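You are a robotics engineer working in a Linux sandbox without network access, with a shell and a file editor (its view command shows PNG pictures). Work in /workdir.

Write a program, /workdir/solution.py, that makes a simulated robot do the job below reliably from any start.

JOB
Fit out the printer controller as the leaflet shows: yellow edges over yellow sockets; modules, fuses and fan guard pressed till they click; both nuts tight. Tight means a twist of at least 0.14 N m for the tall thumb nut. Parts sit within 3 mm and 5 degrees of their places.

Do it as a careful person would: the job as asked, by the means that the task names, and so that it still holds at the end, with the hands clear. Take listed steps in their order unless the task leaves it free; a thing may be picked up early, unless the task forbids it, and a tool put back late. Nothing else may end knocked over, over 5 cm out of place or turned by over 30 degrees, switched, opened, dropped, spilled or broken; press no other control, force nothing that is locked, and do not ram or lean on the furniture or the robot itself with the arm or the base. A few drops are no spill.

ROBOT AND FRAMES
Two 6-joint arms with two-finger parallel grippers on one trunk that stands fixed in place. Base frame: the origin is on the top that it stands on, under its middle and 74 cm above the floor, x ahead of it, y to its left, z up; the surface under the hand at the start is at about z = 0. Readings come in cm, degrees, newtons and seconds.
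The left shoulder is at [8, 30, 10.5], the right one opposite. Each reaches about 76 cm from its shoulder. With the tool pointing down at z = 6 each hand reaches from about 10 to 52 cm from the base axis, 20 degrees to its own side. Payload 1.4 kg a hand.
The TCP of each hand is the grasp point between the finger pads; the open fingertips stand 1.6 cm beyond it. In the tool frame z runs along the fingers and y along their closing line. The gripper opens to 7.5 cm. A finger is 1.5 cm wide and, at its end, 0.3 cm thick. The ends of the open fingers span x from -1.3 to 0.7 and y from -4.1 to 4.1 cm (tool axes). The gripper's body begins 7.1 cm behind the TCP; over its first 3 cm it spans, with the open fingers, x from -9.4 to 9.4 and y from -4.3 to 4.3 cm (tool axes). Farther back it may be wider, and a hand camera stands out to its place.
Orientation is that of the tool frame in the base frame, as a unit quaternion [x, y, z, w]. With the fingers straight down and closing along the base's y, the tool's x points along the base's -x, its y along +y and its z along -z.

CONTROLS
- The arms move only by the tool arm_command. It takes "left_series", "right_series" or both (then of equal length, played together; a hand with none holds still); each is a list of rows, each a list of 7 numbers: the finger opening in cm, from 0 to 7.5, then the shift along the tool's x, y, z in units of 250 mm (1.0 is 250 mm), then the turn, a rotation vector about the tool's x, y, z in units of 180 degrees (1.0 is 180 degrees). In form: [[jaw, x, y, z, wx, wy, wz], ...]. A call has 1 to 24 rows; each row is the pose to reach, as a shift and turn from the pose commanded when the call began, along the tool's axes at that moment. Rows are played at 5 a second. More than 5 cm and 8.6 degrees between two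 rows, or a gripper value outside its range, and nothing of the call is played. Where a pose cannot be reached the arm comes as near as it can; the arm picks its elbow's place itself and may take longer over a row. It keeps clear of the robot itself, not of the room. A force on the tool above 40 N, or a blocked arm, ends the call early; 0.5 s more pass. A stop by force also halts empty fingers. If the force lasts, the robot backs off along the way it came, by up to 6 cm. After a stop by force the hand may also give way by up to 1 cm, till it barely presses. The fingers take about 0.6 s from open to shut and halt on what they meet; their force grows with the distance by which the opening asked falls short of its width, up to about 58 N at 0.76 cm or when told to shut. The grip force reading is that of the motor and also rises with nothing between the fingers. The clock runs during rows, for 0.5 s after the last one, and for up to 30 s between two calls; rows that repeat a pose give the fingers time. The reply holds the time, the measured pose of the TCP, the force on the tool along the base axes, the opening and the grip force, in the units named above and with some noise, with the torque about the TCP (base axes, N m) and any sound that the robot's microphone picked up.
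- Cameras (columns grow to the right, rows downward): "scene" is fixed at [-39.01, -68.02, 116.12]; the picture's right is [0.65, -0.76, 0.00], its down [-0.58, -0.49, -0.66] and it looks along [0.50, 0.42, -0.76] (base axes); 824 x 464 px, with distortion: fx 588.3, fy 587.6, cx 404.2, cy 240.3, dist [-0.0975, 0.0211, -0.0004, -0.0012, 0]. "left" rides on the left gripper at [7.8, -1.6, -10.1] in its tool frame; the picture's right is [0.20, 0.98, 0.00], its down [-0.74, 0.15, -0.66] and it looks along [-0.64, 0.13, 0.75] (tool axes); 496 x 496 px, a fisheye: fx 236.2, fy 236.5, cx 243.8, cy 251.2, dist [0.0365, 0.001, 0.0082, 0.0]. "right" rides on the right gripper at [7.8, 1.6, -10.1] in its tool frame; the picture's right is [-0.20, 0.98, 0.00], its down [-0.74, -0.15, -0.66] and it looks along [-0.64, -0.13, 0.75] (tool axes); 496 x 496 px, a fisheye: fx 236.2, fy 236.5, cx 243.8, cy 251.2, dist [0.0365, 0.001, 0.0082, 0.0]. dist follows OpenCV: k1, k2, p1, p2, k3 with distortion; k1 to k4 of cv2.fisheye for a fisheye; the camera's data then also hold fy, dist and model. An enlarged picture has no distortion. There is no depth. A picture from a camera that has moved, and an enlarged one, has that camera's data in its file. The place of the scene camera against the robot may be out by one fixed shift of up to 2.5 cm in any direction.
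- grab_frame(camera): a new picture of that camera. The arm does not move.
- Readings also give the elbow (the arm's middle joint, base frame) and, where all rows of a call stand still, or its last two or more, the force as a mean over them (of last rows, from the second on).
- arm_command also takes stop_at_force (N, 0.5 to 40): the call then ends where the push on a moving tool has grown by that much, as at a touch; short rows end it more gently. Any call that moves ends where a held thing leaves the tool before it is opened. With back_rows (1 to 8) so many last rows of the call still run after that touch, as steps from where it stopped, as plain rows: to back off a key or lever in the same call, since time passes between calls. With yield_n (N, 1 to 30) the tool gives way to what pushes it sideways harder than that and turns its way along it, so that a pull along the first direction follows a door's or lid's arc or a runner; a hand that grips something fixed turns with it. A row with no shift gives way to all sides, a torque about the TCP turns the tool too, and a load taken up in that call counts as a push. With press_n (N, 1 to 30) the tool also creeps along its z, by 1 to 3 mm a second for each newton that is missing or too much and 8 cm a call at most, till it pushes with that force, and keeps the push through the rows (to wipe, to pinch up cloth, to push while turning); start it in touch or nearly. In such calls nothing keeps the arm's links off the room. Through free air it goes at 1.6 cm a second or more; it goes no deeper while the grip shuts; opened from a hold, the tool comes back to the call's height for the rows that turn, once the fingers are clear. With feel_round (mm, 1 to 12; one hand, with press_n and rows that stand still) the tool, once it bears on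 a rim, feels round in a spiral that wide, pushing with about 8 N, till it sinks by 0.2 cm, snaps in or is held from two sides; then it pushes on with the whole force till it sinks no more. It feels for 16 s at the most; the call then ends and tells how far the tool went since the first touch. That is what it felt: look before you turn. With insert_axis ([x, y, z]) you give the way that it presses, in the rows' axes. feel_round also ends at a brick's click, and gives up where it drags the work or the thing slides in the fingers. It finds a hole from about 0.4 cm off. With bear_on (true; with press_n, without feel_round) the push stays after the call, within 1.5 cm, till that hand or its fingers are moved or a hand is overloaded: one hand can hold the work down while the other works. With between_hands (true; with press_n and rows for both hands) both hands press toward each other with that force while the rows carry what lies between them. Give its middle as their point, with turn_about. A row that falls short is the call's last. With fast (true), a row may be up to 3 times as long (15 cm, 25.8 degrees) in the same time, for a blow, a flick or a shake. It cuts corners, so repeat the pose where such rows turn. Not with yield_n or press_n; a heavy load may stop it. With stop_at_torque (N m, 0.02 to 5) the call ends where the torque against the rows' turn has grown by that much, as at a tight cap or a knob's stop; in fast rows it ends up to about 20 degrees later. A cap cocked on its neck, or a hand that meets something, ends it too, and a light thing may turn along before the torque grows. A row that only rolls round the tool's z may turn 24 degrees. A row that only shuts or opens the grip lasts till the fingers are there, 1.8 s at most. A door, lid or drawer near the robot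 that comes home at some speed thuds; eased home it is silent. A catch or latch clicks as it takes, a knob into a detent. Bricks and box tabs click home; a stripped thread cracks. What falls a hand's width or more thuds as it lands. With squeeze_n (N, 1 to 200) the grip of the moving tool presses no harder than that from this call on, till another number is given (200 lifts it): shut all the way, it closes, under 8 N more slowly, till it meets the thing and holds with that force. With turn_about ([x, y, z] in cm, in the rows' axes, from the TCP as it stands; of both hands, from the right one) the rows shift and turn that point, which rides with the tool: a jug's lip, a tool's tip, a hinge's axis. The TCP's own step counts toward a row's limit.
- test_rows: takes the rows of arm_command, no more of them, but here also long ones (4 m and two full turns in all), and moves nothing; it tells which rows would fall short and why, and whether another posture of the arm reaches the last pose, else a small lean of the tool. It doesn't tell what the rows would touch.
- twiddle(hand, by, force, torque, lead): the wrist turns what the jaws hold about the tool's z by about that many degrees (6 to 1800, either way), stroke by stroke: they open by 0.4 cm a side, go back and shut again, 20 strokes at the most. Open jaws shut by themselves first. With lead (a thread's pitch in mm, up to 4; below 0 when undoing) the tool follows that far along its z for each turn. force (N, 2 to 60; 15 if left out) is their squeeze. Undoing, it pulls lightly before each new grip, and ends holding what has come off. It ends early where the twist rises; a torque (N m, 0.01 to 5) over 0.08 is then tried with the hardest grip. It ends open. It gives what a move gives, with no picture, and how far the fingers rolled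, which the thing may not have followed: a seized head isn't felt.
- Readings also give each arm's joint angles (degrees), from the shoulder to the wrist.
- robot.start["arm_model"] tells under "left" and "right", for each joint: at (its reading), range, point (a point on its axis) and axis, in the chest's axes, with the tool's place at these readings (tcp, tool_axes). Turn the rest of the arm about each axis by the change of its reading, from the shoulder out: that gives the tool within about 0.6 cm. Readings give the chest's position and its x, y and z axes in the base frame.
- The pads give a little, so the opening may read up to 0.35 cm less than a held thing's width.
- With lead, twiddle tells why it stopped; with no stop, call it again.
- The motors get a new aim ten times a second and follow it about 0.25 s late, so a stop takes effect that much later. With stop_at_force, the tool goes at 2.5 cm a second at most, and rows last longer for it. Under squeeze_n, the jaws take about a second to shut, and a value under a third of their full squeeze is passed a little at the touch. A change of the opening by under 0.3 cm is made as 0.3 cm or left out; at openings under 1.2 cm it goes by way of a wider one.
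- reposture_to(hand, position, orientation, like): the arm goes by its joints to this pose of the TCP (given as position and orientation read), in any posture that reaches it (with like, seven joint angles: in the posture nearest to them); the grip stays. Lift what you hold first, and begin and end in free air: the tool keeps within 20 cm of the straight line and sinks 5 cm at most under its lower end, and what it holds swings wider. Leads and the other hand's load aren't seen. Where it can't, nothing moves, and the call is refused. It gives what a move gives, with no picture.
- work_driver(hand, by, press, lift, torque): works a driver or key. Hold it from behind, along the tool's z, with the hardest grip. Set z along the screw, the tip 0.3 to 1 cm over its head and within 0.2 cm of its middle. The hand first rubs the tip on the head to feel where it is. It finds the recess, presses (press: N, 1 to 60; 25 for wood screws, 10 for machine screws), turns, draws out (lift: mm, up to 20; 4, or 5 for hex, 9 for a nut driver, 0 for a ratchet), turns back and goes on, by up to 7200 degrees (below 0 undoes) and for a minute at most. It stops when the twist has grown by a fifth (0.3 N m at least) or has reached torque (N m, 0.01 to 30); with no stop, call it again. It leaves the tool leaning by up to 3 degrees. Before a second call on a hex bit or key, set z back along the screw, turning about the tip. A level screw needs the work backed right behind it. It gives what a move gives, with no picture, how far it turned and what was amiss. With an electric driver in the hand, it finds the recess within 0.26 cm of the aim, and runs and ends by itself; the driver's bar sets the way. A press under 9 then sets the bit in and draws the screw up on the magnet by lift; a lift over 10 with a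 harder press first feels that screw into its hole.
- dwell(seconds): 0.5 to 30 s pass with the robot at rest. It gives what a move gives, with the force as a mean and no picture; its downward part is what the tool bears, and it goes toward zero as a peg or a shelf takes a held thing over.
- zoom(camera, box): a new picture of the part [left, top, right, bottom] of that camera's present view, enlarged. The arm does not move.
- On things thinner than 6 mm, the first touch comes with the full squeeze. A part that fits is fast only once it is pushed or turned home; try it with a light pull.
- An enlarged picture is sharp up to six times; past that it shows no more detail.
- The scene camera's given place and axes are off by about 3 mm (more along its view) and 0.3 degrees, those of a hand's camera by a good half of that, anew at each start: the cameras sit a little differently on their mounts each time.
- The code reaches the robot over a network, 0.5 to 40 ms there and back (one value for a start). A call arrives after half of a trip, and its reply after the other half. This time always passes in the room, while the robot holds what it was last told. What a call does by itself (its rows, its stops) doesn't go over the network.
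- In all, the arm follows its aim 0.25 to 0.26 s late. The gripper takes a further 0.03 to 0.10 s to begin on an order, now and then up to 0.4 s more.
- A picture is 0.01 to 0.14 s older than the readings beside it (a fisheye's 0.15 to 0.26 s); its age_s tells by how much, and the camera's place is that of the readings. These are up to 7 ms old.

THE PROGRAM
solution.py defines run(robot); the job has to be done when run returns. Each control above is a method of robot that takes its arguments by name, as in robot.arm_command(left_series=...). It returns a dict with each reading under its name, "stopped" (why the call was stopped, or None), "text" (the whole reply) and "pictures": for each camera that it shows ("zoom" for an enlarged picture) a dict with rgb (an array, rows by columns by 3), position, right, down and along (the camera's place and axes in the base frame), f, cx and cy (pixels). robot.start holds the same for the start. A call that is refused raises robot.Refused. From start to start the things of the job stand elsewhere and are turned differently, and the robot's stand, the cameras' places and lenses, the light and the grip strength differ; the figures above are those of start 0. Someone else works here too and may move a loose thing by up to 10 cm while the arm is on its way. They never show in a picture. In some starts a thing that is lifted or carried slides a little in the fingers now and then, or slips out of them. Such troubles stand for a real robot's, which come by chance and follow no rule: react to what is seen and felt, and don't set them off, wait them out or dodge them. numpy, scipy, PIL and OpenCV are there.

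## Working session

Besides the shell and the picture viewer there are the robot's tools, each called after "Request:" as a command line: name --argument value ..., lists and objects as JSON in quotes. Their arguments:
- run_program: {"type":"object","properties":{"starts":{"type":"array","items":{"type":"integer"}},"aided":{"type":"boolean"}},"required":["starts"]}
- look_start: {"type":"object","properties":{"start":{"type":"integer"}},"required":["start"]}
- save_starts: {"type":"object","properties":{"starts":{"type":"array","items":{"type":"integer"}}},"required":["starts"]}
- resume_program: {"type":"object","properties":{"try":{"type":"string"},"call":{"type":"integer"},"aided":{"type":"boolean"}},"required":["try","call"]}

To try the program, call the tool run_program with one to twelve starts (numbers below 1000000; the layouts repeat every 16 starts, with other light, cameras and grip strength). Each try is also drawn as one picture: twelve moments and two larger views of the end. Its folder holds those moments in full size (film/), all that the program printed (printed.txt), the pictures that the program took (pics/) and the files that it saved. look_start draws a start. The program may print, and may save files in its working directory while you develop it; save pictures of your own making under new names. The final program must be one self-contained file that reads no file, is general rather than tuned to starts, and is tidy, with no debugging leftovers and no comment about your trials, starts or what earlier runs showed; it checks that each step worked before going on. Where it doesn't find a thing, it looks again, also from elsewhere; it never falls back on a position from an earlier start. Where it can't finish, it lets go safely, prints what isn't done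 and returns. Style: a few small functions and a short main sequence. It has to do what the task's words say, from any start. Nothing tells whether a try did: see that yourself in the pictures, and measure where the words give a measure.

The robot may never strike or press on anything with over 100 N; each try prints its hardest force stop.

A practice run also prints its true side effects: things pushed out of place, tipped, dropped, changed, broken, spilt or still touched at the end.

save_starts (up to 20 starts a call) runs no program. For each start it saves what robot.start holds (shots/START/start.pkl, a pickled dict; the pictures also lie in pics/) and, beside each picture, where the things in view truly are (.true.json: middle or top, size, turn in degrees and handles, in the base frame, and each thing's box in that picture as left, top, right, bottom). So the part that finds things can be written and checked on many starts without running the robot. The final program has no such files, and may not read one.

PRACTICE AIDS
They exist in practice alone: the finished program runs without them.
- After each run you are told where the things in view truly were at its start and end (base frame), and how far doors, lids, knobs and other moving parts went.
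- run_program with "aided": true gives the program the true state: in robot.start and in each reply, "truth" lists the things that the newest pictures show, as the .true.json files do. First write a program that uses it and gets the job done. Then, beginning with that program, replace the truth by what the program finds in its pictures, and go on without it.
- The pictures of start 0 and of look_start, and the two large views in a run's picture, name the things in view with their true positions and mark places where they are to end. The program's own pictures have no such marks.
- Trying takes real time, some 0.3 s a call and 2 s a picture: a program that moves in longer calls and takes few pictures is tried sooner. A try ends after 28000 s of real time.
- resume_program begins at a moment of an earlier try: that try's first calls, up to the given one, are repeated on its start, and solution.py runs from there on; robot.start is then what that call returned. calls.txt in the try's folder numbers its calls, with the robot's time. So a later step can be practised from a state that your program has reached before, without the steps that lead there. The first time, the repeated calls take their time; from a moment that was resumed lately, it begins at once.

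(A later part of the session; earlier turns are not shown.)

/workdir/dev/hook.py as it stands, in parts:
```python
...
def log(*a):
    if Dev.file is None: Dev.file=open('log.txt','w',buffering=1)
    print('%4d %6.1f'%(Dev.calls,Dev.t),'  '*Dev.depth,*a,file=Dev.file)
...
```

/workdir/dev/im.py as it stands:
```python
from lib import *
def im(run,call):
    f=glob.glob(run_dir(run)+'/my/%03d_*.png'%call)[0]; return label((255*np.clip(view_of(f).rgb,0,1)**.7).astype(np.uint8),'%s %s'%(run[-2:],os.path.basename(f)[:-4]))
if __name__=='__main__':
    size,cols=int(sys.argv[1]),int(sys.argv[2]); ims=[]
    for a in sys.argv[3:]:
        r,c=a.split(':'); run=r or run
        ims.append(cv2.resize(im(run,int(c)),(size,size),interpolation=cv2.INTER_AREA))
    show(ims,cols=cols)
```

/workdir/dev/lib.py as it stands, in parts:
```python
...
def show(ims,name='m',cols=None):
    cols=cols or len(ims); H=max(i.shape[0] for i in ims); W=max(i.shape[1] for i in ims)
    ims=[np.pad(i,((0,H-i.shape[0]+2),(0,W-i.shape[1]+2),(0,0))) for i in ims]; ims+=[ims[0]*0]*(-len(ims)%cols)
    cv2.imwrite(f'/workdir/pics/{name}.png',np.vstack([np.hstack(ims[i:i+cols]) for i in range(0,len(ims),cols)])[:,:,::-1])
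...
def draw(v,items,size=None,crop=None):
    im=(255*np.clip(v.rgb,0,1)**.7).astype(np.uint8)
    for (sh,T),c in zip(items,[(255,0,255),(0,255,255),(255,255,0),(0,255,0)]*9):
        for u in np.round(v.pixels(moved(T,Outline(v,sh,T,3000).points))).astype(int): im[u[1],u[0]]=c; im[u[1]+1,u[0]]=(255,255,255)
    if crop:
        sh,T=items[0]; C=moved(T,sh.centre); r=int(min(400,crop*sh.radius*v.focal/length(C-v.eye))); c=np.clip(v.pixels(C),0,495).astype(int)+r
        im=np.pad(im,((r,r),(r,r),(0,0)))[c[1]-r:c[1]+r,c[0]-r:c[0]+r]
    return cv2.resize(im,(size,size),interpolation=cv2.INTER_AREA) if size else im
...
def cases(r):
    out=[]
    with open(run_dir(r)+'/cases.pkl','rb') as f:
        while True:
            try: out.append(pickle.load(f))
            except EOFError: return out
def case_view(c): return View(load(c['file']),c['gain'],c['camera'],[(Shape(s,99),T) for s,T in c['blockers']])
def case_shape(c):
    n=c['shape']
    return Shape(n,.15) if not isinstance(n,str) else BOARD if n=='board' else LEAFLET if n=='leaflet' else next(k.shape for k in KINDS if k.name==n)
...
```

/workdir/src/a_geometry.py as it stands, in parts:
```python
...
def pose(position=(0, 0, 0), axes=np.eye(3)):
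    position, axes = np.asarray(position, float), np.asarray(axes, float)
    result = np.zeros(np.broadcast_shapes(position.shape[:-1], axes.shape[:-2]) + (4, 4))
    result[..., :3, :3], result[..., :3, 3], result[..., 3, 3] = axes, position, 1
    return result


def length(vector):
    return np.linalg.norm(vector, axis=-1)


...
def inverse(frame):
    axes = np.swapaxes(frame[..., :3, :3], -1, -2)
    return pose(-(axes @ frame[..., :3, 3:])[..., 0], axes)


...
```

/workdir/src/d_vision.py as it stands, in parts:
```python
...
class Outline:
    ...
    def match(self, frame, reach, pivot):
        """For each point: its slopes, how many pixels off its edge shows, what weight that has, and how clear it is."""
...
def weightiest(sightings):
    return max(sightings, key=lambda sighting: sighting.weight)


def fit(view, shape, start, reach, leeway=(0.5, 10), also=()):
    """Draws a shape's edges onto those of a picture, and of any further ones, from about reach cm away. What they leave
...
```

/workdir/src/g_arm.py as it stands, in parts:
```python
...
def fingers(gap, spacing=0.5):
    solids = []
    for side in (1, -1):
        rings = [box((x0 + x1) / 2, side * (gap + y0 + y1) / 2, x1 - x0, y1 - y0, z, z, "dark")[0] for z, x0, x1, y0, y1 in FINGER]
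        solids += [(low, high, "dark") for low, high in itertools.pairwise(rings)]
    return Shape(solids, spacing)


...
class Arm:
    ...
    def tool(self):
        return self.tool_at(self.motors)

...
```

```bash
cd /workdir/dev; cat cs.py; ./lg 028_start80 92 135 3 175 | grep -v "track shape\|fit shape" | head -70
```

```text
from lib import *
# usage: cs.py size cols run:call[:crop[:index]] ...   draws the best (or index-th) part case of a call, with the board case if any
size,cols=int(sys.argv[1]),int(sys.argv[2]); ims=[]; cache={}
for a in sys.argv[3:]:
    if ':' not in a or a[0]==':' : a=run+':'+a.lstrip(':')
    run,call,*rest=a.split(':'); crop=float(rest[0]) if rest and rest[0] else None
    if run not in cache: cache[run]=cases(run)
    call=str(max(c['call'] for c in cache[run] if c['call']<=int(call))); cs=[c for c in cache[run] if c['call']==int(call)]
    parts=[c for c in cs if isinstance(c['shape'],str) and c['shape']!='board'] or cs
    c=parts[int(rest[1])] if len(rest)>1 else max(parts,key=lambda c:c['share'])
    v=case_view(c['also'][0] if c.get('also') else c)
    ims.append(label(draw(v,[(case_shape(c),c['frame'])],size,crop),'%s %s %s %.2f n%d'%(run[-2:],call,c['fn'],c['share'],c['count'])))
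show(ims,cols=cols)
92 ~ track red fuse <[36.30 21.40 12.70 z(-.79 -.60 .11)] .64>
93 r 7 j1.90 g1.89 f0 p [30.44 19.25 15.64] F [-1 0 -1]
94 ~ track red fuse <[37.65 21.14 13.31 z(-.90 -.42 -.06)] .67>
95 r 6 j1.90 g1.89 f0 p [30.82 19.27 15.76] F [0 -3 1]
96 ~ track red fuse <[37.52 21.26 13.19 z(-.91 -.41 -.07)] .71>
97 r 6 j1.90 g1.89 f0 p [30.77 19.59 15.58] F [0 -2 2]
98 ~ track red fuse <[37.44 21.27 13.17 z(-.89 -.46 -.04)] .73>
99 r 7 j1.90 g1.89 f0 p [32.45 20.2 15.98] F [0 -1 0]
100 r 6 j1.90 g1.89 f0 p [32.4 20.38 15.54] F [-2 -2 0]
100 = close_in [37.40 21.29 13.16 z(-.88 -.47 -.04)]
101 r 2 j.00 g.41 f58 p [32.42 20.41 15.43] F [-1 -3 0]
102 r 2 j.00 g.41 f58 p [32.42 20.41 15.43] F [-1 -4 0]
103 l 2 j2.88 g2.89 f0 p [36.81 21.55 14.6] F [-1 0 -1]
104 l 7 j2.88 g2.89 f0 p [35.32 23.63 18.97] F [-1 -1 -1]
104 look_in_hand right
105 l 12 j2.88 g2.89 f0 p [27.34 39.64 22.16] F [0 0 2]
106 r 14 j.00 g.41 f58 p [34.66 8.46 13.97] F [0 1 -2]
107 r 14 j.00 g.41 f58 p [27.21 -3.68 7.36] F [-1 -1 0]
107 post_watcher
108 l 15 j2.88 g2.89 f0 p [13.08 7.94 12.64] F [0 0 1]
110 ~ track red fuse <[28.82 -5.98 3.54 z(-.02 -.02 1.00)] .54>
110 ~ fit2 red fuse <[28.33 -5.70 3.69 z(.00 -.03 1.00)] .32>
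110 ~ fit2 red fuse <[28.33 -5.70 3.69 z(.00 -.03 1.00)] .33>
110 ~ fit2 red fuse <[28.28 -5.67 3.70 z(.01 -.03 1.00)] .33>
110 miss [-.02 -.18 2.1] [-1.1 -.8 1.3] v2 held [-.15 .04 2.95 z(.04 -.01 -1.00)]
111 r 7 j.00 g.41 f58 p [27.14 -3.8 5.93] F [0 -1 0]
112 r 6 j.00 g.41 f58 p [27.29 -3.68 6.09] F [-2 -3 -1]
113 r 6 j.00 g.41 f58 p [27.17 -3.77 6.09] F [2 1 0]
115 ~ track red fuse <[28.65 -5.94 2.38 z(-.12 .00 .99)] .39>
115 ~ fit2 red fuse <[28.34 -5.81 2.44 z(-.01 -.02 1.00)] .23>
115 ~ fit2 red fuse <[28.46 -5.84 2.44 z(-.10 .00 .99)] .23>
115 SETBACK a part is out of sight
115 take_stock
116 r 2 j.00 g.41 f58 p [27.17 -3.77 6.09] F [1 2 -1]
116 look_in_hand right
117 r 8 j.00 g.41 f58 p [26.97 -3.54 7.47] F [0 0 1]
117 post_watcher
118 l 11 j2.88 g2.89 f0 p [20.88 12.73 12.71] F [-1 0 0]
120 ~ track red fuse <[28.19 -5.77 3.81 z(-.03 -.01 1.00)] .46>
120 ~ fit2 red fuse <[28.17 -5.76 3.82 z(-.01 -.00 1.00)] .25>
120 ~ fit2 red fuse <[28.17 -5.77 3.82 z(-.01 -.00 1.00)] .26>
120 ~ fit2 red fuse <[28.20 -5.79 3.81 z(-.03 -.00 1.00)] .29>
120 miss [-.04 .01 2.18] [.5 1.8 .2] v2 held [.01 -.04 3.00 z(.04 .02 -1.00)]
121 r 7 j.00 g.41 f58 p [27.19 -3.4 6.13] F [-2 -1 1]
122 r 6 j.00 g.41 f58 p [27.04 -3.58 5.97] F [0 1 0]
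123 r 6 j.00 g.41 f58 p [27.12 -3.54 6.03] F [0 0 -1]
125 ~ track red fuse <[28.39 -5.91 2.32 z(-.03 -.00 1.00)] .41>
125 ~ fit2 red fuse <[28.20 -5.74 2.42 z(.02 .01 1.00)] .25>
125 ~ fit2 red fuse <[28.23 -5.69 2.44 z(-.03 -.00 1.00)] .26>
125 miss [.03 -.14 .75] [.6 1.7 0.] v2 held [-.06 -.03 2.98 z(.03 .05 -1.00)]
126 r 6 j.00 g.41 f58 p [27.22 -3.67 6.21] F [-2 -2 -1]
127 r 6 j.00 g.41 f58 p [27.3 -3.74 6.14] F [-1 1 1]
129 ~ track red fuse <[28.60 -6.30 2.35 z(.01 -.00 1.00)] .56>
129 ~ fit2 red fuse <[28.29 -5.91 2.55 z(.04 -.01 1.00)] .27>
129 ~ fit2 red fuse <[28.29 -5.91 2.55 z(.04 -.01 1.00)] .28>
129 ~ fit2 red fuse <[28.31 -5.89 2.56 z(.01 -.00 1.00)] .29>
129 miss [-.01 -.06 .92] [.3 -.7 0.] v2 held [-.02 -.02 2.97 z(.03 .03 -1.00)]
129 press_home
130 r 6 press_n 4 j.00 g.41 f58 p [27.29 -3.78 5.7] F [0 4 10]
132 ~ track red fuse <[28.45 -6.18 1.96 z(.03 -.01 1.00)] .48>
132 ~ fit2 red fuse <[28.25 -5.93 2.10 z(.05 -.01 1.00)] .26>
132 ~ fit2 red fuse <[28.26 -5.91 2.10 z(.03 -.01 1.00)] .28>
132 miss [.05 .02 .53] [-.1 -2.1 .2] v2 held [-.02 -.01 2.99 z(.03 .01 -1.00)]
133 r 6 press_n 15, feel_round 2 j.00 g.41 f58 p [27.23 -3.76 5.71] F [1 2 8] the right tool went since the first touch [.0, -.03, .0]
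134 r 6 press_n 16 j.00 g.41 f58 p [27.21 -3.78 5.6] F [0 2 16]
135 r 6 press_n 28 j.00 g.41 f58 p [27.06 -3.95 5.29] F [0 5 29]
```

```bash
cd /workdir/dev; python im.py 250 6 028_start80:109 :110 :114 :115 :124 :125 :137 :138 :225 :226 :230 :231
```

```text
(no output)
```

View /workdir/pics/m.png

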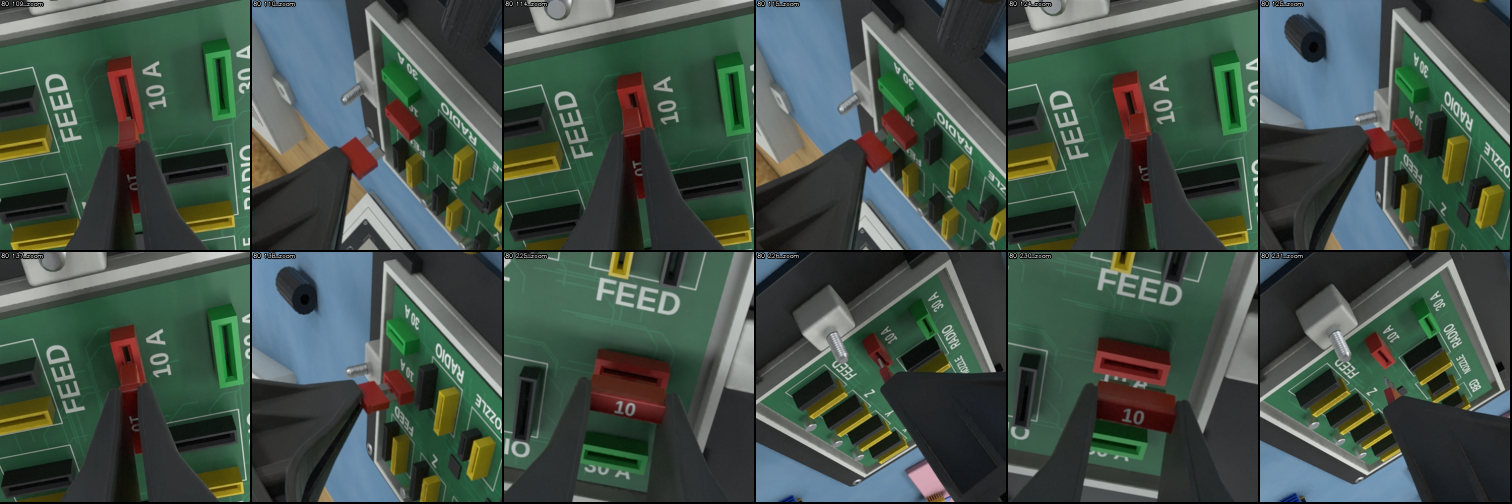

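```bash
cd /workdir/dev; cat q1.py; python q1.py 028_start80 240 115 132 138 226 231 243; sed -n 1,263p ../src/d_vision.py
```

```text
from lib import *
# q1.py run size call... : the best two-view fit of the part of each call, drawn in both views
run=sys.argv[1]; size=int(sys.argv[2]); C=cases(run); ims=[]
for call in map(int,sys.argv[3:]):
    cs=[c for c in C if c['call']==call]
    for c in cs: print(call,c['fn'],c['shape'] if isinstance(c['shape'],str) else '?','%.2f'%c['share'],c['count'],len(c.get('also') or []),np.round(c['frame'][:3,3],2))
    parts=[c for c in cs if isinstance(c['shape'],str) and c['shape']!='board' and c.get('also')]
    if not parts: continue
    c=max(parts,key=lambda c:(c['share']-.12)*c['count'])
    for k in (c,c['also'][0]):
        ims.append(label(draw(case_view(k),[(case_shape(c),c['frame'])],size,None),'%s %.2f n%d'%(call,c['share'],c['count'])))
show(ims,cols=4)
115 track ? 0.47 2370 0 [29.03  0.04  0.11]
115 fit ? 0.47 2370 0 [29.03  0.04  0.12]
115 track red fuse 0.39 179 0 [28.65 -5.94  2.38]
115 fit red fuse 0.23 271 1 [28.34 -5.81  2.44]
115 fit red fuse 0.23 271 1 [28.34 -5.81  2.44]
115 fit red fuse 0.23 299 1 [28.46 -5.84  2.44]
132 track ? 0.51 2307 0 [29.14  0.06 -0.07]
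132 fit ? 0.51 2313 0 [29.13  0.06 -0.07]
132 track red fuse 0.48 118 0 [28.45 -6.18  1.96]
132 fit red fuse 0.26 232 1 [28.25 -5.93  2.1 ]
132 fit red fuse 0.26 232 1 [28.25 -5.93  2.1 ]
132 fit red fuse 0.28 228 1 [28.26 -5.91  2.1 ]
138 track ? 0.50 2319 0 [29.15  0.02 -0.06]
138 fit ? 0.50 2319 0 [29.15  0.02 -0.06]
138 track red fuse 0.44 132 0 [28.44 -6.03  2.07]
138 fit red fuse 0.24 256 1 [28.32 -5.87  2.16]
138 fit red fuse 0.24 256 1 [28.32 -5.87  2.16]
138 fit red fuse 0.28 242 1 [28.34 -5.9   2.14]
226 track ? 0.51 3396 0 [28.65 -0.47 -0.39]
226 fit ? 0.51 3388 0 [28.65 -0.48 -0.39]
226 fit red fuse 0.32 281 1 [28.28 -5.72  2.55]
226 track red fuse 0.35 190 0 [28.46 -5.68  2.27]
226 track red fuse 0.16 157 0 [27.88 -5.85  1.92]
226 fit red fuse 0.32 282 1 [28.12 -5.7   1.81]
226 fit red fuse 0.27 310 1 [27.91 -5.69  1.74]
231 track ? 0.56 3732 0 [28.66 -0.49 -0.38]
231 fit ? 0.56 3732 0 [28.66 -0.49 -0.38]
231 fit red fuse 0.20 404 1 [28.13 -5.84  2.73]
231 track red fuse 0.17 235 0 [28.96 -5.5   2.59]
231 track red fuse 0.43 101 0 [28.5  -5.72  3.52]
231 fit red fuse 0.14 337 1 [29.06 -5.47  2.81]
231 fit red fuse 0.25 257 1 [28.53 -5.5   3.42]
243 track ? 0.61 1472 0 [28.97 -0.22 -0.22]
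243 fit ? 0.61 1472 0 [28.97 -0.22 -0.22]
243 fit red fuse 0.27 242 1 [28.41 -5.66  2.6 ]
243 track red fuse 0.45 164 0 [28.53 -5.77  2.1 ]
243 track red fuse 0.11 192 0 [27.77 -6.02  1.71]
243 fit red fuse 0.35 264 1 [28.09 -5.74  1.41]
243 fit red fuse 0.30 236 1 [27.93 -5.69  1.54]
# ---------------------------------------------------------------- finding a shape in a picture

CELLS, FINER = 28, 3  # a template's width in cells, and the pixels across a cell
OVERRUN = 0.8  # how much less an outer edge counts where the shape's own colour goes on beyond it


class View:
    """A picture, the pose of its camera and the shapes that are known to be in the way."""

    def __init__(self, picture, gain, camera, blockers=()):
        self.rgb = (picture["rgb"] * (gain / 255)).astype(np.float32)
        self.focal, self.middle, self.fisheye = picture["f"], np.array([picture["cx"], picture["cy"]]), picture.get("dist")
        self.camera, self.blockers, self.blurs = camera, list(blockers), {}

    @property
    def eye(self):
        return self.camera[:3, 3]

    def behind(self, shape, frame):
        """The same view with one more blocker."""
        view = copy.copy(self)
        view.blockers = [*self.blockers, (shape, frame)]
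        return view

    def pixels(self, points):
        return self.project(moved(inverse(self.camera), points))

    def project(self, local):
        if self.fisheye is None:
            return self.middle + self.focal * local[..., :2] / np.maximum(local[..., 2:], 1e-3)
        angle = np.arctan2(length(local[..., :2]), local[..., 2]).clip(0, 1.6)[..., None]
        return self.middle + self.focal * unit(local[..., :2]) * angle * np.polyval([*self.fisheye[::-1], 1], angle ** 2)

    def shows(self, points, margin=3):
        """Which points are in the picture and not hidden by a blocker."""
        pixels, flat = self.pixels(points), points.reshape(-1, 3)
        shown = ((pixels > margin) & (pixels < np.array(self.rgb.shape[1::-1]) - 1 - margin)).all(-1)
        for shape, frame in self.blockers:
            rays = (flat - self.eye) @ frame[:3, :3]
            shown &= (shape.cast(moved(inverse(frame), self.eye), rays)[0] > 1).reshape(shown.shape)
        return shown

    def sample(self, pixels, step):
        """The colours at pixels that lie about a step apart."""
        level = max(0, round(2 * np.log2(max(step, 1))))
        if level not in self.blurs:
            self.blurs[level] = cv2.GaussianBlur(self.rgb, (0, 0), 0.6 * 2 ** (level / 2))
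        return cv2.remap(self.blurs[level], pixels.astype(np.float32), None, cv2.INTER_LINEAR, borderMode=cv2.BORDER_REPLICATE)

    def facing(self, point):
        """Axes that look from the camera straight at a point."""
        return frame_along(point - self.eye, self.camera[:3, 0])


def grid(count, step):
    """A square of points about the origin of the xy plane."""
    line = (np.arange(count) - (count - 1) / 2) * step
    return np.stack([*np.meshgrid(line, line), np.zeros((count, count))], -1)


def pooled(image):
    return cv2.resize(image, None, fx=1 / FINER, fy=1 / FINER, interpolation=cv2.INTER_AREA).reshape(
        len(image) // FINER, len(image) // FINER, -1)


def evidence(rgb):
    """For each colour, the log odds that a pixel shows it rather than some background."""
    alike = likeness(rgb, RANGES)
    odds = np.log((alike + 0.03) / ((alike * BACKGROUND).max(-1, keepdims=True) + 0.03))
    return odds * (np.array(COLOURS) != "hole")


def patch(view, frame, cell, cells, colours):
    """Evidence of colours and of edge directions in a square that faces the camera."""
    points = moved(frame, grid(cells * FINER, cell / FINER))
    rgb = view.sample(view.pixels(points), cell / FINER * view.focal / length(frame[:3, 3] - view.eye))
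    across, down = (cv2.Sobel(rgb ** 0.75, -1, *order) / 8 for order in ((1, 0), (0, 1)))
    edges = np.dstack([(across ** 2 - down ** 2).sum(2), 2 * (across * down).sum(2)])
    edges = cv2.GaussianBlur(edges / (length(edges)[..., None] + 0.02 ** 2), (0, 0), 0.6 * FINER)
    shown = view.shows(moved(frame, grid(cells, cell)))
    return pooled(np.dstack([evidence(rgb)[..., colours], edges])) * shown[..., None]


def open_edges(shape, eye, among):
    """Those of some edge points that the shape doesn't hide itself."""
    rays = shape.points[among] - eye
    return among[(1 - shape.cast(eye, rays)[0]) * length(rays) < 0.012]


def template(shape, frame, distance, cell):
    """What patch() should show of a shape that has this pose in the patch's frame."""
    eye, back = np.array([0, 0, -distance]), inverse(frame)
    hit = shape.cast(moved(back, eye), (grid(CELLS * 2, cell / 2) - eye).reshape(-1, 3) @ frame[:3, :3])[1]
    cover = (hit[:, None] == np.unique(shape.colours)).reshape(CELLS, 2, CELLS, 2, -1).mean((1, 3))
    shown = open_edges(shape, moved(back, eye), shape.facing_edges(moved(back, eye)))
    start, end = (moved(frame, shape.points[shown] + share * shape.tangents[shown]) - eye for share in (0, 0.01))
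    start, end = (points[:, :2] / points[:, 2:] * distance / cell + CELLS / 2 for points in (start, end))
    inside = ((start > 0) & (start < CELLS)).all(1)
    direction = (end - start)[inside] @ (1, 1j)
    edges = np.zeros((CELLS, CELLS), complex)
    np.add.at(edges, tuple(start[inside].astype(int).T[::-1]), -(direction / (abs(direction) + 1e-9)) ** 2)
    edges *= 6 / np.maximum(abs(edges), 1)
    return np.dstack([cover, edges.real, edges.imag]).astype(np.float32)


def best_shifts(view, shape, templates, frame, cell, spread):
    """For each template its best score, and where in the frame's plane it lies then."""
    side = 2 * int(np.ceil(spread / cell)) + 1
    features = patch(view, frame, cell, CELLS + side - 1, np.unique(shape.colours))
    windows = np.lib.stride_tricks.sliding_window_view(features, templates.shape[1:])
    scores = templates.reshape(len(templates), -1) @ windows.reshape(side ** 2, -1).T
    return scores.max(1), grid(side, cell).reshape(-1, 3)[scores.argmax(1)]


class Outline:
    """The edge points of a shape that a view should show, with the colours on either side of each."""

    def __init__(self, view, shape, frame, most=700):
        eye = moved(inverse(frame), view.eye)
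        among = shape.facing_edges(eye)
        among = among[view.shows(moved(frame, shape.points[among]), 5)]
        self.thinning = len(among) // (2 * most) + 1
        among = open_edges(shape, eye, among[:: self.thinning])
        self.view, self.points, self.tangents = view, shape.points[among], shape.tangents[among]
        rays = self.points - eye
        aside = unit(np.cross(self.tangents, rays)) * length(rays)[:, None] * 1.5 / view.focal
        sides = shape.cast(eye, np.concatenate([rays - aside, rays + aside]))[1].reshape(2, -1)
        self.ranges = RANGES[np.where(sides == NOTHING, sides[::-1], sides)][:, :, None, None]
        self.bare = (sides == NOTHING)[..., None]

    def match(self, frame, reach, pivot):
        """For each point: its slopes, how many pixels off its edge shows, what weight that has, and how clear it is."""
        pixels = self.view.pixels(moved(frame, self.points))
        tangents = unit(self.view.pixels(moved(frame, self.points + 0.01 * self.tangents)) - pixels)
        normals, step = tangents[:, ::-1] * (1, -1), max(0.75, reach / 5)
        offsets = np.arange(-int(2 * reach / step) - 2, int(2 * reach / step) + 3) * step
        line = pixels[:, None] + offsets[:, None] * normals[:, None]
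        one, other = (self.view.sample(line + side * max(step, 1) * tangents[:, None], step) for side in (-1, 1))
        rgb = (one + other) / 2
        across = length(np.gradient(rgb ** 0.75, axis=1)) * max(1, 1 / step)
        crossing = across > length(one ** 0.75 - other ** 0.75)
        peak = (across >= np.roll(across, 1, 1)) & (across > np.roll(across, -1, 1)) & (abs(offsets) < offsets[-2])
        alike = np.array([np.roll(likeness(rgb, ranges)[..., 0], shift, 1) for ranges, shift in zip(self.ranges, (2, -2))])
        strength = peak * crossing * np.where(self.bare, 1, 0.25 + 0.75 * alike).prod(0) * across ** 2 / (across ** 2 + 0.018 ** 2)
        weights = strength * (1 - OVERRUN * self.bare * alike).prod(0) * np.exp(-0.5 * (offsets / reach) ** 2)
        rows, best = np.arange(len(pixels)), weights.argmax(1).clip(1, len(offsets) - 2)
        low, top, high = (across[rows, best + k] for k in (-1, 0, 1))
        found = offsets[best] + step * np.clip(0.5 * (low - high) / np.minimum(low - 2 * top + high, -1e-9), -0.5, 0.5)
        return self.slopes(frame, normals, pivot), found, weights[rows, best] ** 2 / (weights.sum(1) + 0.03), strength[rows, best]

    def slopes(self, frame, normals, pivot):
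        """How many pixels each edge moves for a shift of the shape and for a turn about the pivot."""
        local = inverse(self.view.camera) @ frame
        points = moved(local, self.points)
        pull = np.column_stack([normals, -(normals * points[:, :2]).sum(1) / points[:, 2]]) @ local[:3, :3]
        pull *= self.view.focal / points[:, 2:]
        return np.hstack([pull, np.cross(self.points - pivot, pull)])


@dataclass
class Sighting:
    frame: np.ndarray
    share: float = 0.0  # of the edge points that should show, how many were found
    count: int = 0

    @property
    def weight(self):
        return (self.share - 0.12) * self.count


def weightiest(sightings):
    return max(sightings, key=lambda sighting: sighting.weight)


def fit(view, shape, start, reach, leeway=(0.5, 10), also=()):
    """Draws a shape's edges onto those of a picture, and of any further ones, from about reach cm away. What they leave
    open stays within about the leeway (cm, degrees; or these for each of the shape's axes) of the start."""
    frame, stiffness = start, 1 / np.r_[np.ones(3) * leeway[0], np.ones(3) * np.radians(leeway[1])] ** 2
    first = max(2.0, reach * view.focal / length(moved(start, shape.centre) - view.eye))
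    for count, reach in enumerate([*np.geomspace(first, 1.5, 7), 1.5]):
        if count % 3 == 0:
            outlines = [outline for each in (view, *also) if len((outline := Outline(each, shape, frame)).points) >= 12]
            if not outlines:
                return Sighting(start)
            pivot = pose(outlines[0].points.mean(0))
        slopes, found, weights, strength = map(np.concatenate, zip(*(outline.match(frame, reach, pivot[:3, 3]) for outline in outlines)))
        home, change = to_twist(inverse(frame @ pivot) @ start @ pivot), np.zeros(6)
        for _ in range(5):
            weighted = slopes.T * (weights / (0.16 * reach ** 2 + (found - slopes @ change) ** 2))
            change = np.linalg.solve(weighted @ slopes + np.diag(stiffness), weighted @ found + stiffness * home)
        frame = frame @ pivot @ from_twist(change) @ inverse(pivot)
    return Sighting(frame, np.mean(strength * np.exp(-0.5 * (found - slopes @ change) ** 2)), len(found) * outlines[0].thinning)


def colour_odds(view, shape, frame):
    """For each of a shape's colours, the evidence at the points of a grid where it should show."""
    centre = moved(frame, shape.centre)
    points = moved(pose(centre) @ view.facing(centre), grid(36, shape.radius / 18))
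    hit = shape.cast(moved(inverse(frame), view.eye), (points - view.eye).reshape(-1, 3) @ frame[:3, :3])[1]
    odds = evidence(view.sample(view.pixels(points), 2)).reshape(len(hit), -1)
    hit[~view.shows(points).ravel()] = NOTHING
    return [odds[hit == colour, colour] for colour in np.unique(shape.colours)]


def colour_match(view, shape, frame):
    return sum(map(np.sum, colour_odds(view, shape, frame))) / 3000


def merit(view, shape, sighting):
    """A sighting's share of edges, less where one of the shape's colours fails to show."""
    return sighting.share + 0.1 * min([0.5] + [odds.mean() for odds in colour_odds(view, shape, sighting.frame) if len(odds) > 12])


def ranked(view, shape, sightings, oddness):
    """The sightings by how much of the picture they explain, the best first. Oddness gives the degrees by which a pose
    is otherwise than expected."""
    most = max(sighting.count for sighting in sightings) + 1
    return sorted(sightings, key=lambda s: oddness(s.frame) / 300 - s.weight / most - colour_match(view, shape, s.frame))


def track(view, shape, guesses, spread, focus=None, radius=None, leeway=(0.5, 10), tries=1):
    """Finds a shape within spread cm of one of some poses, judged by what lies within radius of its focus."""
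    focus, cell = shape.centre if focus is None else focus, 2 * (radius or shape.radius) / CELLS
    centre = moved(guesses[0], focus)
    frame = pose(centre) @ view.facing(centre)
    templates = np.array([template(shape, inverse(frame) @ guess, length(centre - view.eye), cell) for guess in guesses])
    scores, shifts = best_shifts(view, shape, templates, frame, cell, spread)
    starts = [pose(frame[:3, :3] @ shifts[k]) @ guesses[k] for k in np.argsort(-scores)[:tries]]
    return weightiest(fit(view, shape, start, cell, leeway) for start in starts)


def attitudes(count):
    """Turns that show a thing from evenly spread sides."""
    heights, angles = np.linspace(-1, 1, 2 * count + 1)[1::2], np.arange(count) * np.pi * (3 - np.sqrt(5))
    sides = np.column_stack([np.sqrt(1 - heights ** 2) * np.cos(angles), np.sqrt(1 - heights ** 2) * np.sin(angles), heights])
    return inverse(frame_along(sides, X + 0.01 * Y))


@functools.cache
def all_round(shape):
    frames = attitudes(140) @ pose(-shape.centre)
    return frames, np.array([template(shape, frame, 16, 2 * shape.radius / CELLS) for frame in frames])


def search(view, shape, centre, symmetries, spread=0.6, lying=False, tries=7):
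    """Finds a shape near a point, however it is turned; if it is lying, only in ways in which it can."""
    frames, templates = all_round(shape)
    cell, found, starts = 2 * shape.radius / CELLS, [], []
    for spin in range(0, 360, 15):
        frame = pose(centre) @ view.facing(centre) @ turn(Z, spin)
        among = lying * shape.tilt(frame @ frames) < 35
        scores, shifts = best_shifts(view, shape, templates[among], frame, cell, spread)
        found += zip(scores, frame @ pose(shifts) @ frames[among])
    for _, start in sorted(found, key=lambda entry: -entry[0])[:400]:
        start = shape.laid_level(start) if lying and len(starts) % 3 < 2 else start
        if len(starts) < tries and all(apart(start @ symmetries, other)[1].min() > 22 for other in starts):
            starts.append(start)
    oddness = shape.tilt if lying else lambda frame: 0
    rough = ranked(view, shape, [fit(view, shape, start, 1.3 * cell, (1, 15)) for start in starts], oddness)
    nudges = [turn(axis, 9, shape.centre) for axis in (X, -X, Y, -Y, Z, -Z)] + [turn(Z, 180)]
    starts = [sighting.frame for sighting in rough[:3]] + [rough[0].frame @ nudge for nudge in nudges]
    level = [track(view, shape, [shape.laid_level(rough[0].frame)], 1.0)] if lying else []
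    return ranked(view, shape, rough[:1] + level + [fit(view, shape, start, cell, (1, 15)) for start in starts], oddness)[0]
```

View /workdir/pics/m.png

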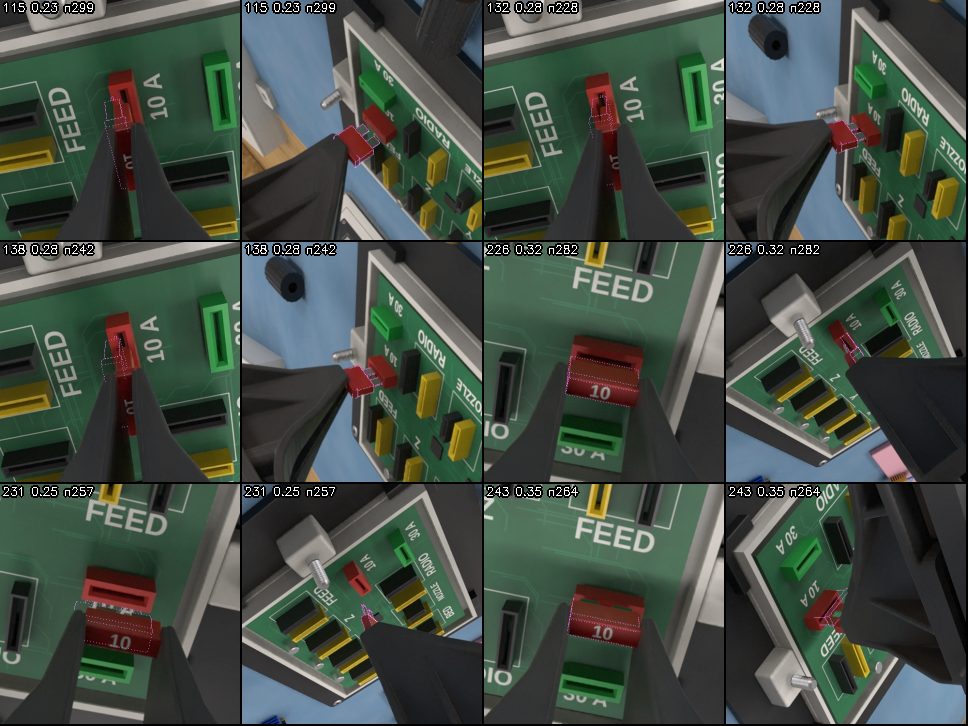

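```bash
cd /workdir/dev; python - <<'EOF'
from lib import *
C=cases('028_start80'); ims=[]
for call in (115,132,138):
    cs=[c for c in C if c['call']==call and c['shape']=='red fuse' and c.get('also')]
    c=cs[0]; v=case_view(c); tool=v.blockers[0][1]; v.blockers=[]
    im=draw(v,[(case_shape(c),c['frame']),(fingers(0.41,0.1),tool)]); ims.append(cv2.resize(im[120:420,120:400],None,fx=1.6,fy=1.6))
    s=fit(v,fingers(0.41,0.1),tool,0.3,(0.15,0.01)); print(call,s.share,(inverse(tool)@s.frame)[:3,3], (inverse(tool)@c['frame']).round(2)[:3])
show(ims)
EOF
grep -n "find_fingers" ../src/*.py; grep -E "^ *[0-9] " ../runs/028_start80/log.txt | cut -c1-200 | head -20; cat ../src/j_survey.py
```

```text
115 0.31362272062004026 [-0.09  0.15  0.  ] [[ 0.    1.    0.04 -0.15]
 [ 1.   -0.    0.    0.  ]
 [ 0.    0.04 -1.    2.95]]
132 0.3254935131466319 [-0.05  0.15 -0.05] [[ 0.    1.    0.03 -0.  ]
 [ 1.   -0.    0.    0.  ]
 [ 0.    0.03 -1.    3.  ]]
138 0.32777841939303604 [-0.08  0.15  0.  ] [[ 0.    1.    0.03 -0.01]
 [ 1.   -0.    0.    0.  ]
 [ 0.    0.03 -1.    3.02]]
../src/g_arm.py:252:    def find_fingers(self):
../src/j_survey.py:129:        arm.find_fingers()
   1    0.0  ~ fit shape <[40.13 29.68 12.16 z(0.01 -0.01 -1.00) x(-1.00 -0.01 -0.01)] share 0.37 n 681>
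   2    0.0  ~ fit shape <[39.79 -29.41 13.51 z(0.01 0.01 -1.00) x(-1.00 0.01 -0.01)] share 0.38 n 619>
   2    0.0  get_bearings 
   2    0.0    sweep  
   2    0.0      park  right
   3    3.4        . arm r 12  jaw 7.50 gap 7.51 grip 0 p [ 26.83 -40.02  22.01] F [1 1 0]   
   4    7.6      . arm l 18  jaw 7.50 gap 7.51 grip 0 p [28.38 45.92 19.61] F [2 0 1]   
   6   11.4      . arm l 15  jaw 7.50 gap 7.51 grip 0 p [34.86 26.93 18.28] F [-1  0 -2]   
   7   14.9      . arm l 15  jaw 7.50 gap 7.51 grip 0 p [40.25 10.77 22.54] F [-2  1 -2]   
   8   14.9      park  left
   9   18.8        . arm l 16  jaw 7.50 gap 7.51 grip 0 p [26.79 39.78 21.91] F [0 0 1]   
   9   18.8    study_board  right [29.34 -1.93  0.6 ]
   9   18.8      park  left
# ---------------------------------------------------------------- getting to know the bench

JOINT_PLAY, OFFSET_SPREAD = (0.12, 0.12, 0.12, 0.2, 0.2, 0.2), (0.45, 0.55, 0.3, 3, 1.5, 2.5)  # degrees


def board_shape(bench):
    """The board with all that has been fitted to it."""
    return board_with(tuple(bench.fitted))


@functools.cache
def board_with(steps):
    solids = [solid for kind, place in steps for solid in placed(pose(place), kind.shape.solids)]
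    return Shape(BOARD.solids + solids, 0.15)


def calibrate(bench, arm, sighting, focus):
    """Takes a sighting of the board in, and finds the board's pose and the arms' errors that explain all so far."""
    seen = inverse(arm.tool) @ sighting.frame @ pose(focus)
    play = to_twist(inverse(arm.tool @ seen) @ arm.tool_at(arm.motors + np.diag(JOINT_PLAY)) @ seen)
    noise = np.linalg.cholesky(play.T @ play + np.diag(np.repeat([0.05, 0.003], 3) ** 2))
    arm.sightings.append((arm.motors, seen, pose(focus), np.linalg.inv(noise)))

    def misses(values):
        bench.board, result = pose((*values[:2], 0)) @ turn(Z, values[2]), []
        for each, errors in zip(bench.arms, values[3:].reshape(2, 9)):
            each.offsets, each.shift = errors[:6], errors[6:]
            result += [each.offsets / OFFSET_SPREAD, (each.tool_at(each.chain.rest) - each.chain.rest_tool)[:3, 3] / 0.22]
            if each.sightings:
                motors, sights, foci, weights = map(np.array, zip(*each.sightings))
                result += list((weights @ to_twist(inverse(bench.board @ foci) @ each.tool_at(motors) @ sights)[..., None])[..., 0])
        return np.concatenate(result)

    board = sighting.frame if bench.board is None else bench.board
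    start = np.r_[board[:2, 3], swing(Z, X, board[:3, 0]), np.ravel([(*each.offsets, *each.shift) for each in bench.arms])]
    misses(least_squares(misses, start + 1e-3, loss="soft_l1", f_scale=2, xtol=1e-4).x)


def sweep(bench, until=lambda: False):
    """Takes wide pictures, each from where it shows the most that is still unseen, till the chart is whole."""
    chart = bench.chart
    points, unseen = chart.points[::12, ::12], lambda: (chart.quality[::12, ::12] < 1) & ~chart.ignored[::12, ::12]
    for arm in bench.arms:
        bench.park(arm.other)
        distance, rival = (length(points[..., :2] - each.chain.points[0, :2]) for each in (arm, arm.other))
        own = (distance < rival + 8) & (distance > 9) & (distance < 66)
        for _ in range(6):
            wanted = points[own & unseen()]
            if until() or len(wanted) < 12:
                break
            tools = bench.viewpoints(arm, wanted, (26, 44))
            cameras = tools @ arm.mount
            local = unit(moved(inverse(cameras), wanted))
            shown = (local[..., 2] > 0.58) & (local[..., 1] < 0.4 * abs(local[..., 0]) - 0.2)
            gains = (shown & (sight_quality(cameras[:, None, :3, 3], wanted) > 1.1)).sum(1)
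            if gains.max(initial=0) < 8:
                break
            bench.go_to_best(arm, tools, -gains / (6 + bench.effort(arm, tools)))
            chart.add(bench_view(bench, arm))


def bench_view(bench, arm):
    """A wide picture, less what the leaflet and the hands' loads hide."""
    view = arm.wide_view()
    view.blockers += [(each.load.shape, each.part) for each in bench.arms if each.load]
    return view if bench.leaflet is None else view.behind(LEAFLET, bench.leaflet)


def rough_board(bench):
    """The middle of the greenest patch of the chart, if that can be the circuit board."""
    green = disc_sum(bench.chart.colours["board"] & (bench.chart.points[..., 0] < FAR - 5), 8)
    return bench.chart.points[green > 0.97 * green.max()].mean(0) if green.max() > 30 else None


def sight_board(bench, arm, centre):
    view = arm.close_view(centre, 16)
    guesses = pose((*centre[:2], 0)) @ turns(36) if bench.board is None else [bench.board]
    seen = track(view, BOARD, guesses, 7, leeway=(3, 8), tries=4)
    starts = [seen.frame @ nudge for nudge in (np.eye(4), pose(0.5 * Y), pose(-0.5 * Y))]
    seen = max((fit(view, BOARD, start, 0.3, (1, 4)) for start in starts), key=lambda sighting: sighting.weight)
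    if seen.share > 0.4:
        calibrate(bench, arm, seen, (0, 0, PCB_TOP))
    return seen.share > 0.4


def study_board(bench, arm, centre, views=4):
    """Looks at the board in postures that differ as much as may be."""
    bench.park(arm.other)
    postures, good = [], 0
    while good < views and len(postures) < 3 * views:
        centre = centre if bench.board is None else bench.board[:3, 3]
        tools = bench.viewpoints(arm, centre, (22, 36))
        novelty = np.min([length(arm.solve(tools) - earlier) for earlier in postures] + [np.full(len(tools), 90)], 0)
        bench.go_to_best(arm, tools, bench.effort(arm, tools) - novelty / 18)
        postures.append(arm.motors)
        good += sight_board(bench, arm, centre)
    if good < 2:
        raise Setback("the board can't be made out")


def find_leaflet(bench):
    """It stands somewhere behind the board."""
    centre = moved(bench.board, (25, 0, 10))
    arm = bench.nearest(centre)
    bench.park(arm.other)
    for _ in range(4):
        eyes = (20, centre[1], 38) + bench.random.normal(size=(3000, 3)) * (5, 10, 4)
        tools = frame_along(centre - eyes, bench.random.normal(size=(3000, 3)), eyes) @ turn(X, -28) @ inverse(arm.mount)
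        tools = tools[(arm.slack(tools) > 5) & (length(eyes - centre) > 42)]
        tools = tools[bench.gaps(arm, arm.solve(tools), bench.fixtures(CRUISE) + arm.other.solids()) > 2]
        bench.go_to_best(arm, tools, bench.effort(arm, tools))
        view = arm.close_view(centre, 40)
        guesses = pose(centre - LEAFLET.centre * (1, 0, 0) - centre[2] * Z) @ turn(Z, np.arange(-12, 13, 4))
        seen = fit(view, LEAFLET, track(view, LEAFLET, guesses, 16, leeway=(8, 10), tries=3).frame, 1.5, (8, 10))
        if seen.share > 0.35 and abs(seen.frame[2, 3]) < 2 and angle_between(seen.frame[:3, 2], Z) < 8:
            bench.leaflet = pose((*seen.frame[:2, 3], 0)) @ turn(Z, swing(Z, Y, seen.frame[:3, 1]))
            return


def chart_anew(bench):
    bench.chart, bench.notes = Chart(), []
    bench.chart.mark(board_shape(bench), bench.board, bench.leaflet)
    sweep(bench)


def first_look(bench, pictures):
    for arm in bench.arms:
        bench.chart.add(arm.view(pictures[arm.side]))
        arm.find_fingers()


def get_bearings(bench):
    if rough_board(bench) is None:
        sweep(bench, lambda: rough_board(bench) is not None)
    centre = rough_board(bench)
    if centre is None:
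        raise Setback("the board isn't to be seen")
    for arm in (bench.nearest(centre), bench.nearest(centre).other):
        study_board(bench, arm, centre)
    find_leaflet(bench)
    chart_anew(bench)
```

View /workdir/pics/m.png

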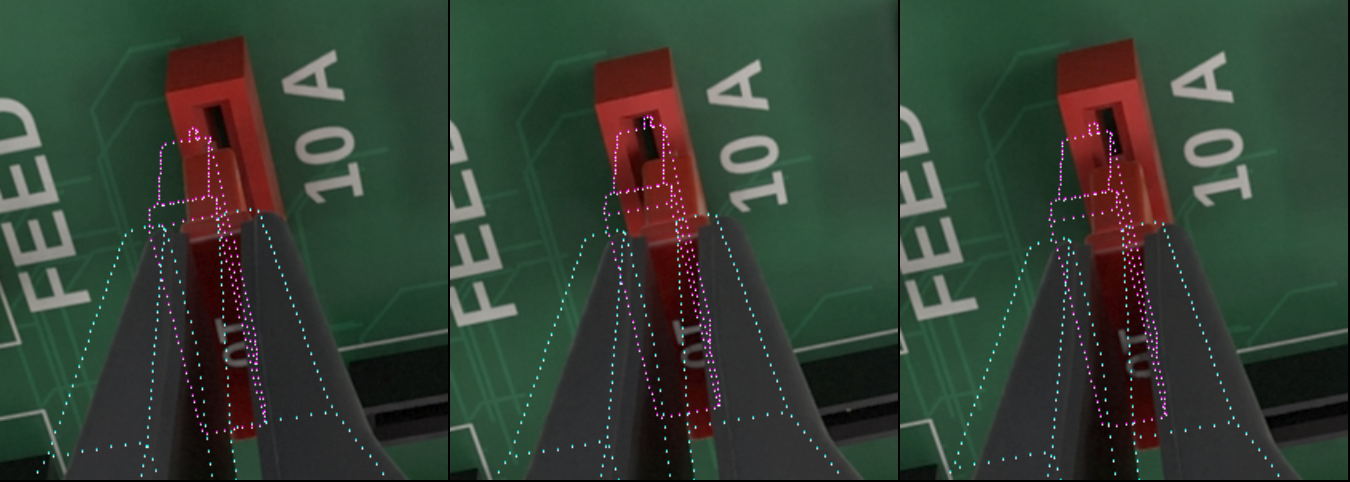

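```bash
cd /workdir/dev; cat > q13.py <<'EOF'
from lib import *
import re
for run in sorted(glob.glob('/workdir/runs/02[678]_*')):
    C=cases(run); out=''
    gaps={}
    for l in open(run+'/log.txt'):
        g=re.match(r'\s*(\d+)\s+\S+\s+\. arm ([lr]) .*gap (\S+)',l)
        if g: gaps[int(g[1]),g[2]]=float(g[3])
    for c in C[:2]:
        d=(inverse(c['args'][0])@c['frame'])[:3,3]; out+=' %s %.2f%s'%(d,c['share'],'*' if length(d)>.5 else ' ')
    print(run[-11:],out)
EOF
python q13.py
```

```text
026_start34  [ 0.04 -0.2  -0.05] 0.37  [ 0.21  0.11 -0.32] 0.40 
026_start48  [-0.21 -0.3   0.25] 0.36  [ 0.19 -0.08 -0.23] 0.36 
026_start49  [ 0.15  0.01 -0.14] 0.35  [-0.15 -0.02 -0.02] 0.28 
026_start53  [-0.13  0.13 -0.07] 0.30  [ 0.09  0.01 -0.07] 0.38 
026_start54  [ 0.05 -0.14 -0.07] 0.40  [-0.03 -0.05  0.11] 0.29 
026_start55  [-0.1   0.14  0.16] 0.43  [-0.05  0.06  0.07] 0.29 
026_start56  [-0.07 -0.15 -0.12] 0.45  [-0.08 -0.25 -0.02] 0.24 
026_start58  [-0.06 -0.01 -0.04] 0.39  [-0.2   0.    0.35] 0.30 
026_start59  [-0.27 -0.08  0.14] 0.41  [-0.14  0.03 -0.19] 0.30 
026_start60  [ 0.35 -0.17 -0.32] 0.39* [-0.02 -0.03 -0.03] 0.28 
026_start61  [-0.21 -0.01 -0.01] 0.28  [-0.17 -0.06  0.09] 0.38 
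026_start63  [-0.07  0.17  0.21] 0.31  [-0.19  0.05  0.3 ] 0.37 
027_start64  [ 0.31 -0.19  0.02] 0.29  [ 0.06 -0.04  0.01] 0.37 
027_start65  [ 0.08  0.08 -0.09] 0.36  [-0.07 -0.13 -0.01] 0.37 
027_start67  [-0.16  0.16  0.15] 0.41  [-0.04 -0.21  0.  ] 0.37 
027_start68  [-0.04 -0.02 -0.06] 0.38  [-0.18 -0.01 -0.  ] 0.34 
027_start72  [-0.28 -0.04  0.16] 0.44  [-0.04  0.11 -0.13] 0.31 
027_start73  [ 0.07 -0.16 -0.01] 0.35  [ 0.01 -0.01 -0.32] 0.34 
027_start74  [-0.13  0.24 -0.03] 0.39  [ 0.22  0.01 -0.15] 0.32 
027_start75  [ 0.07 -0.01 -0.11] 0.47  [-0.12 -0.25  0.22] 0.30 
027_start76  [ 0.08  0.14 -0.02] 0.37  [ 0.17 -0.04 -0.25] 0.31 
027_start77  [-0.1  -0.04 -0.26] 0.38  [-0.   -0.11 -0.04] 0.41 
027_start78  [0.12 0.02 0.01] 0.36  [ 0.12  0.02 -0.18] 0.46 
027_start79  [ 0.17  0.25 -0.04] 0.31  [-0.1   0.06  0.25] 0.32 
28_start100  [ 0.03  0.05 -0.04] 0.36  [0.02 0.02 0.21] 0.32 
28_start106  [ 0.29 -0.19 -0.08] 0.37  [-0.06 -0.18  0.03] 0.29 
28_start111  [ 0.1  -0.03  0.17] 0.28  [0.   0.19 0.25] 0.31 
28_start122  [-0.06  0.09  0.14] 0.42  [ 0.17 -0.01 -0.02] 0.34 
28_start138  [-0.11  0.05  0.03] 0.39  [ 0.01  0.06 -0.2 ] 0.31 
28_start154  [-0.02 -0.26 -0.31] 0.42  [ 0.04 -0.04 -0.19] 0.31 
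028_start80  [-0.2   0.04 -0.06] 0.37  [ 0.22  0.21 -0.44] 0.38*
028_start88  [ 0.02 -0.08 -0.09] 0.40  [-0.04 -0.18 -0.03] 0.31 
028_start90  [ 0.22 -0.29 -0.03] 0.39  [ 0.04 -0.03 -0.2 ] 0.28 
028_start94  [ 0.01  0.02 -0.21] 0.34  [-0.  -0.1  0. ] 0.42 
028_start95  [ 0.22 -0.07 -0.13] 0.29  [ 0.18 -0.09 -0.08] 0.42 
028_start96  [-0.06  0.02  0.26] 0.37  [ 0.05 -0.01 -0.02] 0.32 
```

```bash
cd /workdir/dev; cat > q13.py <<'EOF'
from lib import *
import re
for run in sorted(glob.glob('/workdir/runs/02[78]_*')):
    C=cases(run); out=''
    for k,c in enumerate(C[:2]):
        v=case_view(c); sh=case_shape(c); tool=c['args'][0]
        rs=[fit(v,sh,tool@pose(d),0.3,(0.3,0.01)) for d in (0*X,.3*Y,-.3*Y,.3*Z,-.3*Z)]
        best=weightiest(rs); b2=fit(v,sh,best.frame,0.1,(0.3,0.01))
        out+=' | %s %.2f>%.2f'%((inverse(c['frame'])@b2.frame)[:3,3],c['share'],b2.share)
    seen={}
    for c in C:
        if c['fn']=='fit' and isinstance(c['shape'],str) and 'fuse' in c['shape'] and c.get('also') and c['call'] not in seen:
            v=case_view(c); own,tool=v.blockers[0]; gap=2*abs(own.corners[:16,1]).min()
            if gap<.6 and len(seen)<3:
                v.blockers=[]; s=fit(v,fingers(0.41,0.1),tool,0.3,(0.15,0.01)); seen[c['call']]=(inverse(tool)@s.frame)[:3,3]
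    print(run[-11:],out,np.median(list(seen.values()),0) if seen else '')
EOF
python q13.py
```

```text
027_start64  | [ 0.05 -0.02 -0.29] 0.29>0.40 | [ 0.    0.   -0.01] 0.37>0.37 [ 0.18  0.06 -0.34]
027_start65  | [-0.    0.    0.01] 0.36>0.37 | [ 0.03  0.01 -0.13] 0.37>0.40 [ 0.16  0.04 -0.33]
027_start67  | [-0.  0.  0.] 0.41>0.41 | [ 0.    0.   -0.01] 0.37>0.36 [-0.02  0.02 -0.04]
027_start68  | [ 0.  0. -0.] 0.38>0.38 | [ 0.  0. -0.] 0.34>0.35 [ 0.03  0.01 -0.13]
027_start72  | [-0.  0. -0.] 0.44>0.44 | [ 0.02  0.01 -0.1 ] 0.31>0.31 [ 0.01  0.01 -0.15]
027_start73  | [ 0. -0. -0.] 0.35>0.35 | [ 0.  0. -0.] 0.34>0.34 
027_start74  | [-0. -0.  0.] 0.39>0.39 | [-0.   -0.   -0.01] 0.32>0.33 
027_start75  | [-0.  0. -0.] 0.47>0.47 | [-0.   -0.    0.01] 0.30>0.31 
027_start76  | [ 0.01 -0.01 -0.06] 0.37>0.37 | [ 0.    0.   -0.01] 0.31>0.31 
027_start77  | [ 0.    0.   -0.01] 0.38>0.38 | [ 0.    0.   -0.01] 0.41>0.42 
027_start78  | [ 0. -0. -0.] 0.36>0.37 | [ 0.   -0.   -0.01] 0.46>0.48 [ 0.06  0.02 -0.24]
027_start79  | [ 0.  0. -0.] 0.31>0.32 | [0. 0. 0.] 0.32>0.33 [ 0.22  0.06 -0.43]
28_start100  | [-0. -0. -0.] 0.36>0.36 | [0. 0. 0.] 0.32>0.32 [-0.   -0.   -0.13]
28_start106  | [ 0. -0. -0.] 0.37>0.37 | [-0.  0.  0.] 0.29>0.30 [-0.04  0.01  0.02]
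28_start111  | [-0.  0. -0.] 0.28>0.28 | [ 0.   -0.   -0.01] 0.31>0.31 
28_start122  | [ 0. -0.  0.] 0.42>0.41 | [ 0.  0. -0.] 0.34>0.34 [ 0.09 -0.04 -0.19]
28_start138  | [ 0. -0. -0.] 0.39>0.40 | [-0.  0. -0.] 0.31>0.31 [ 0.06 -0.02 -0.1 ]
28_start154  | [ 0. -0. -0.] 0.42>0.42 | [ 0.    0.   -0.03] 0.31>0.32 [ 0.12 -0.02 -0.2 ]
028_start80  | [ 0.  0. -0.] 0.37>0.38 | [ 0.  0. -0.] 0.38>0.39 [-0.1   0.15  0.  ]
028_start88  | [ 0.   -0.   -0.01] 0.40>0.42 | [-0. -0. -0.] 0.31>0.33 [-0.01  0.02 -0.1 ]
028_start90  | [ 0. -0. -0.] 0.39>0.39 | [ 0.    0.   -0.01] 0.28>0.29 [-0.    0.01  0.02]
028_start94  | [ 0. -0. -0.] 0.34>0.35 | [-0.  0. -0.] 0.42>0.43 [ 0.1   0.04 -0.29]
028_start95  | [ 0. -0.  0.] 0.29>0.29 | [0. 0. 0.] 0.42>0.42 [ 0.01  0.01 -0.13]
028_start96  | [ 0. -0.  0.] 0.37>0.37 | [-0. -0. -0.] 0.32>0.33 [-0.08  0.02  0.  ]
```

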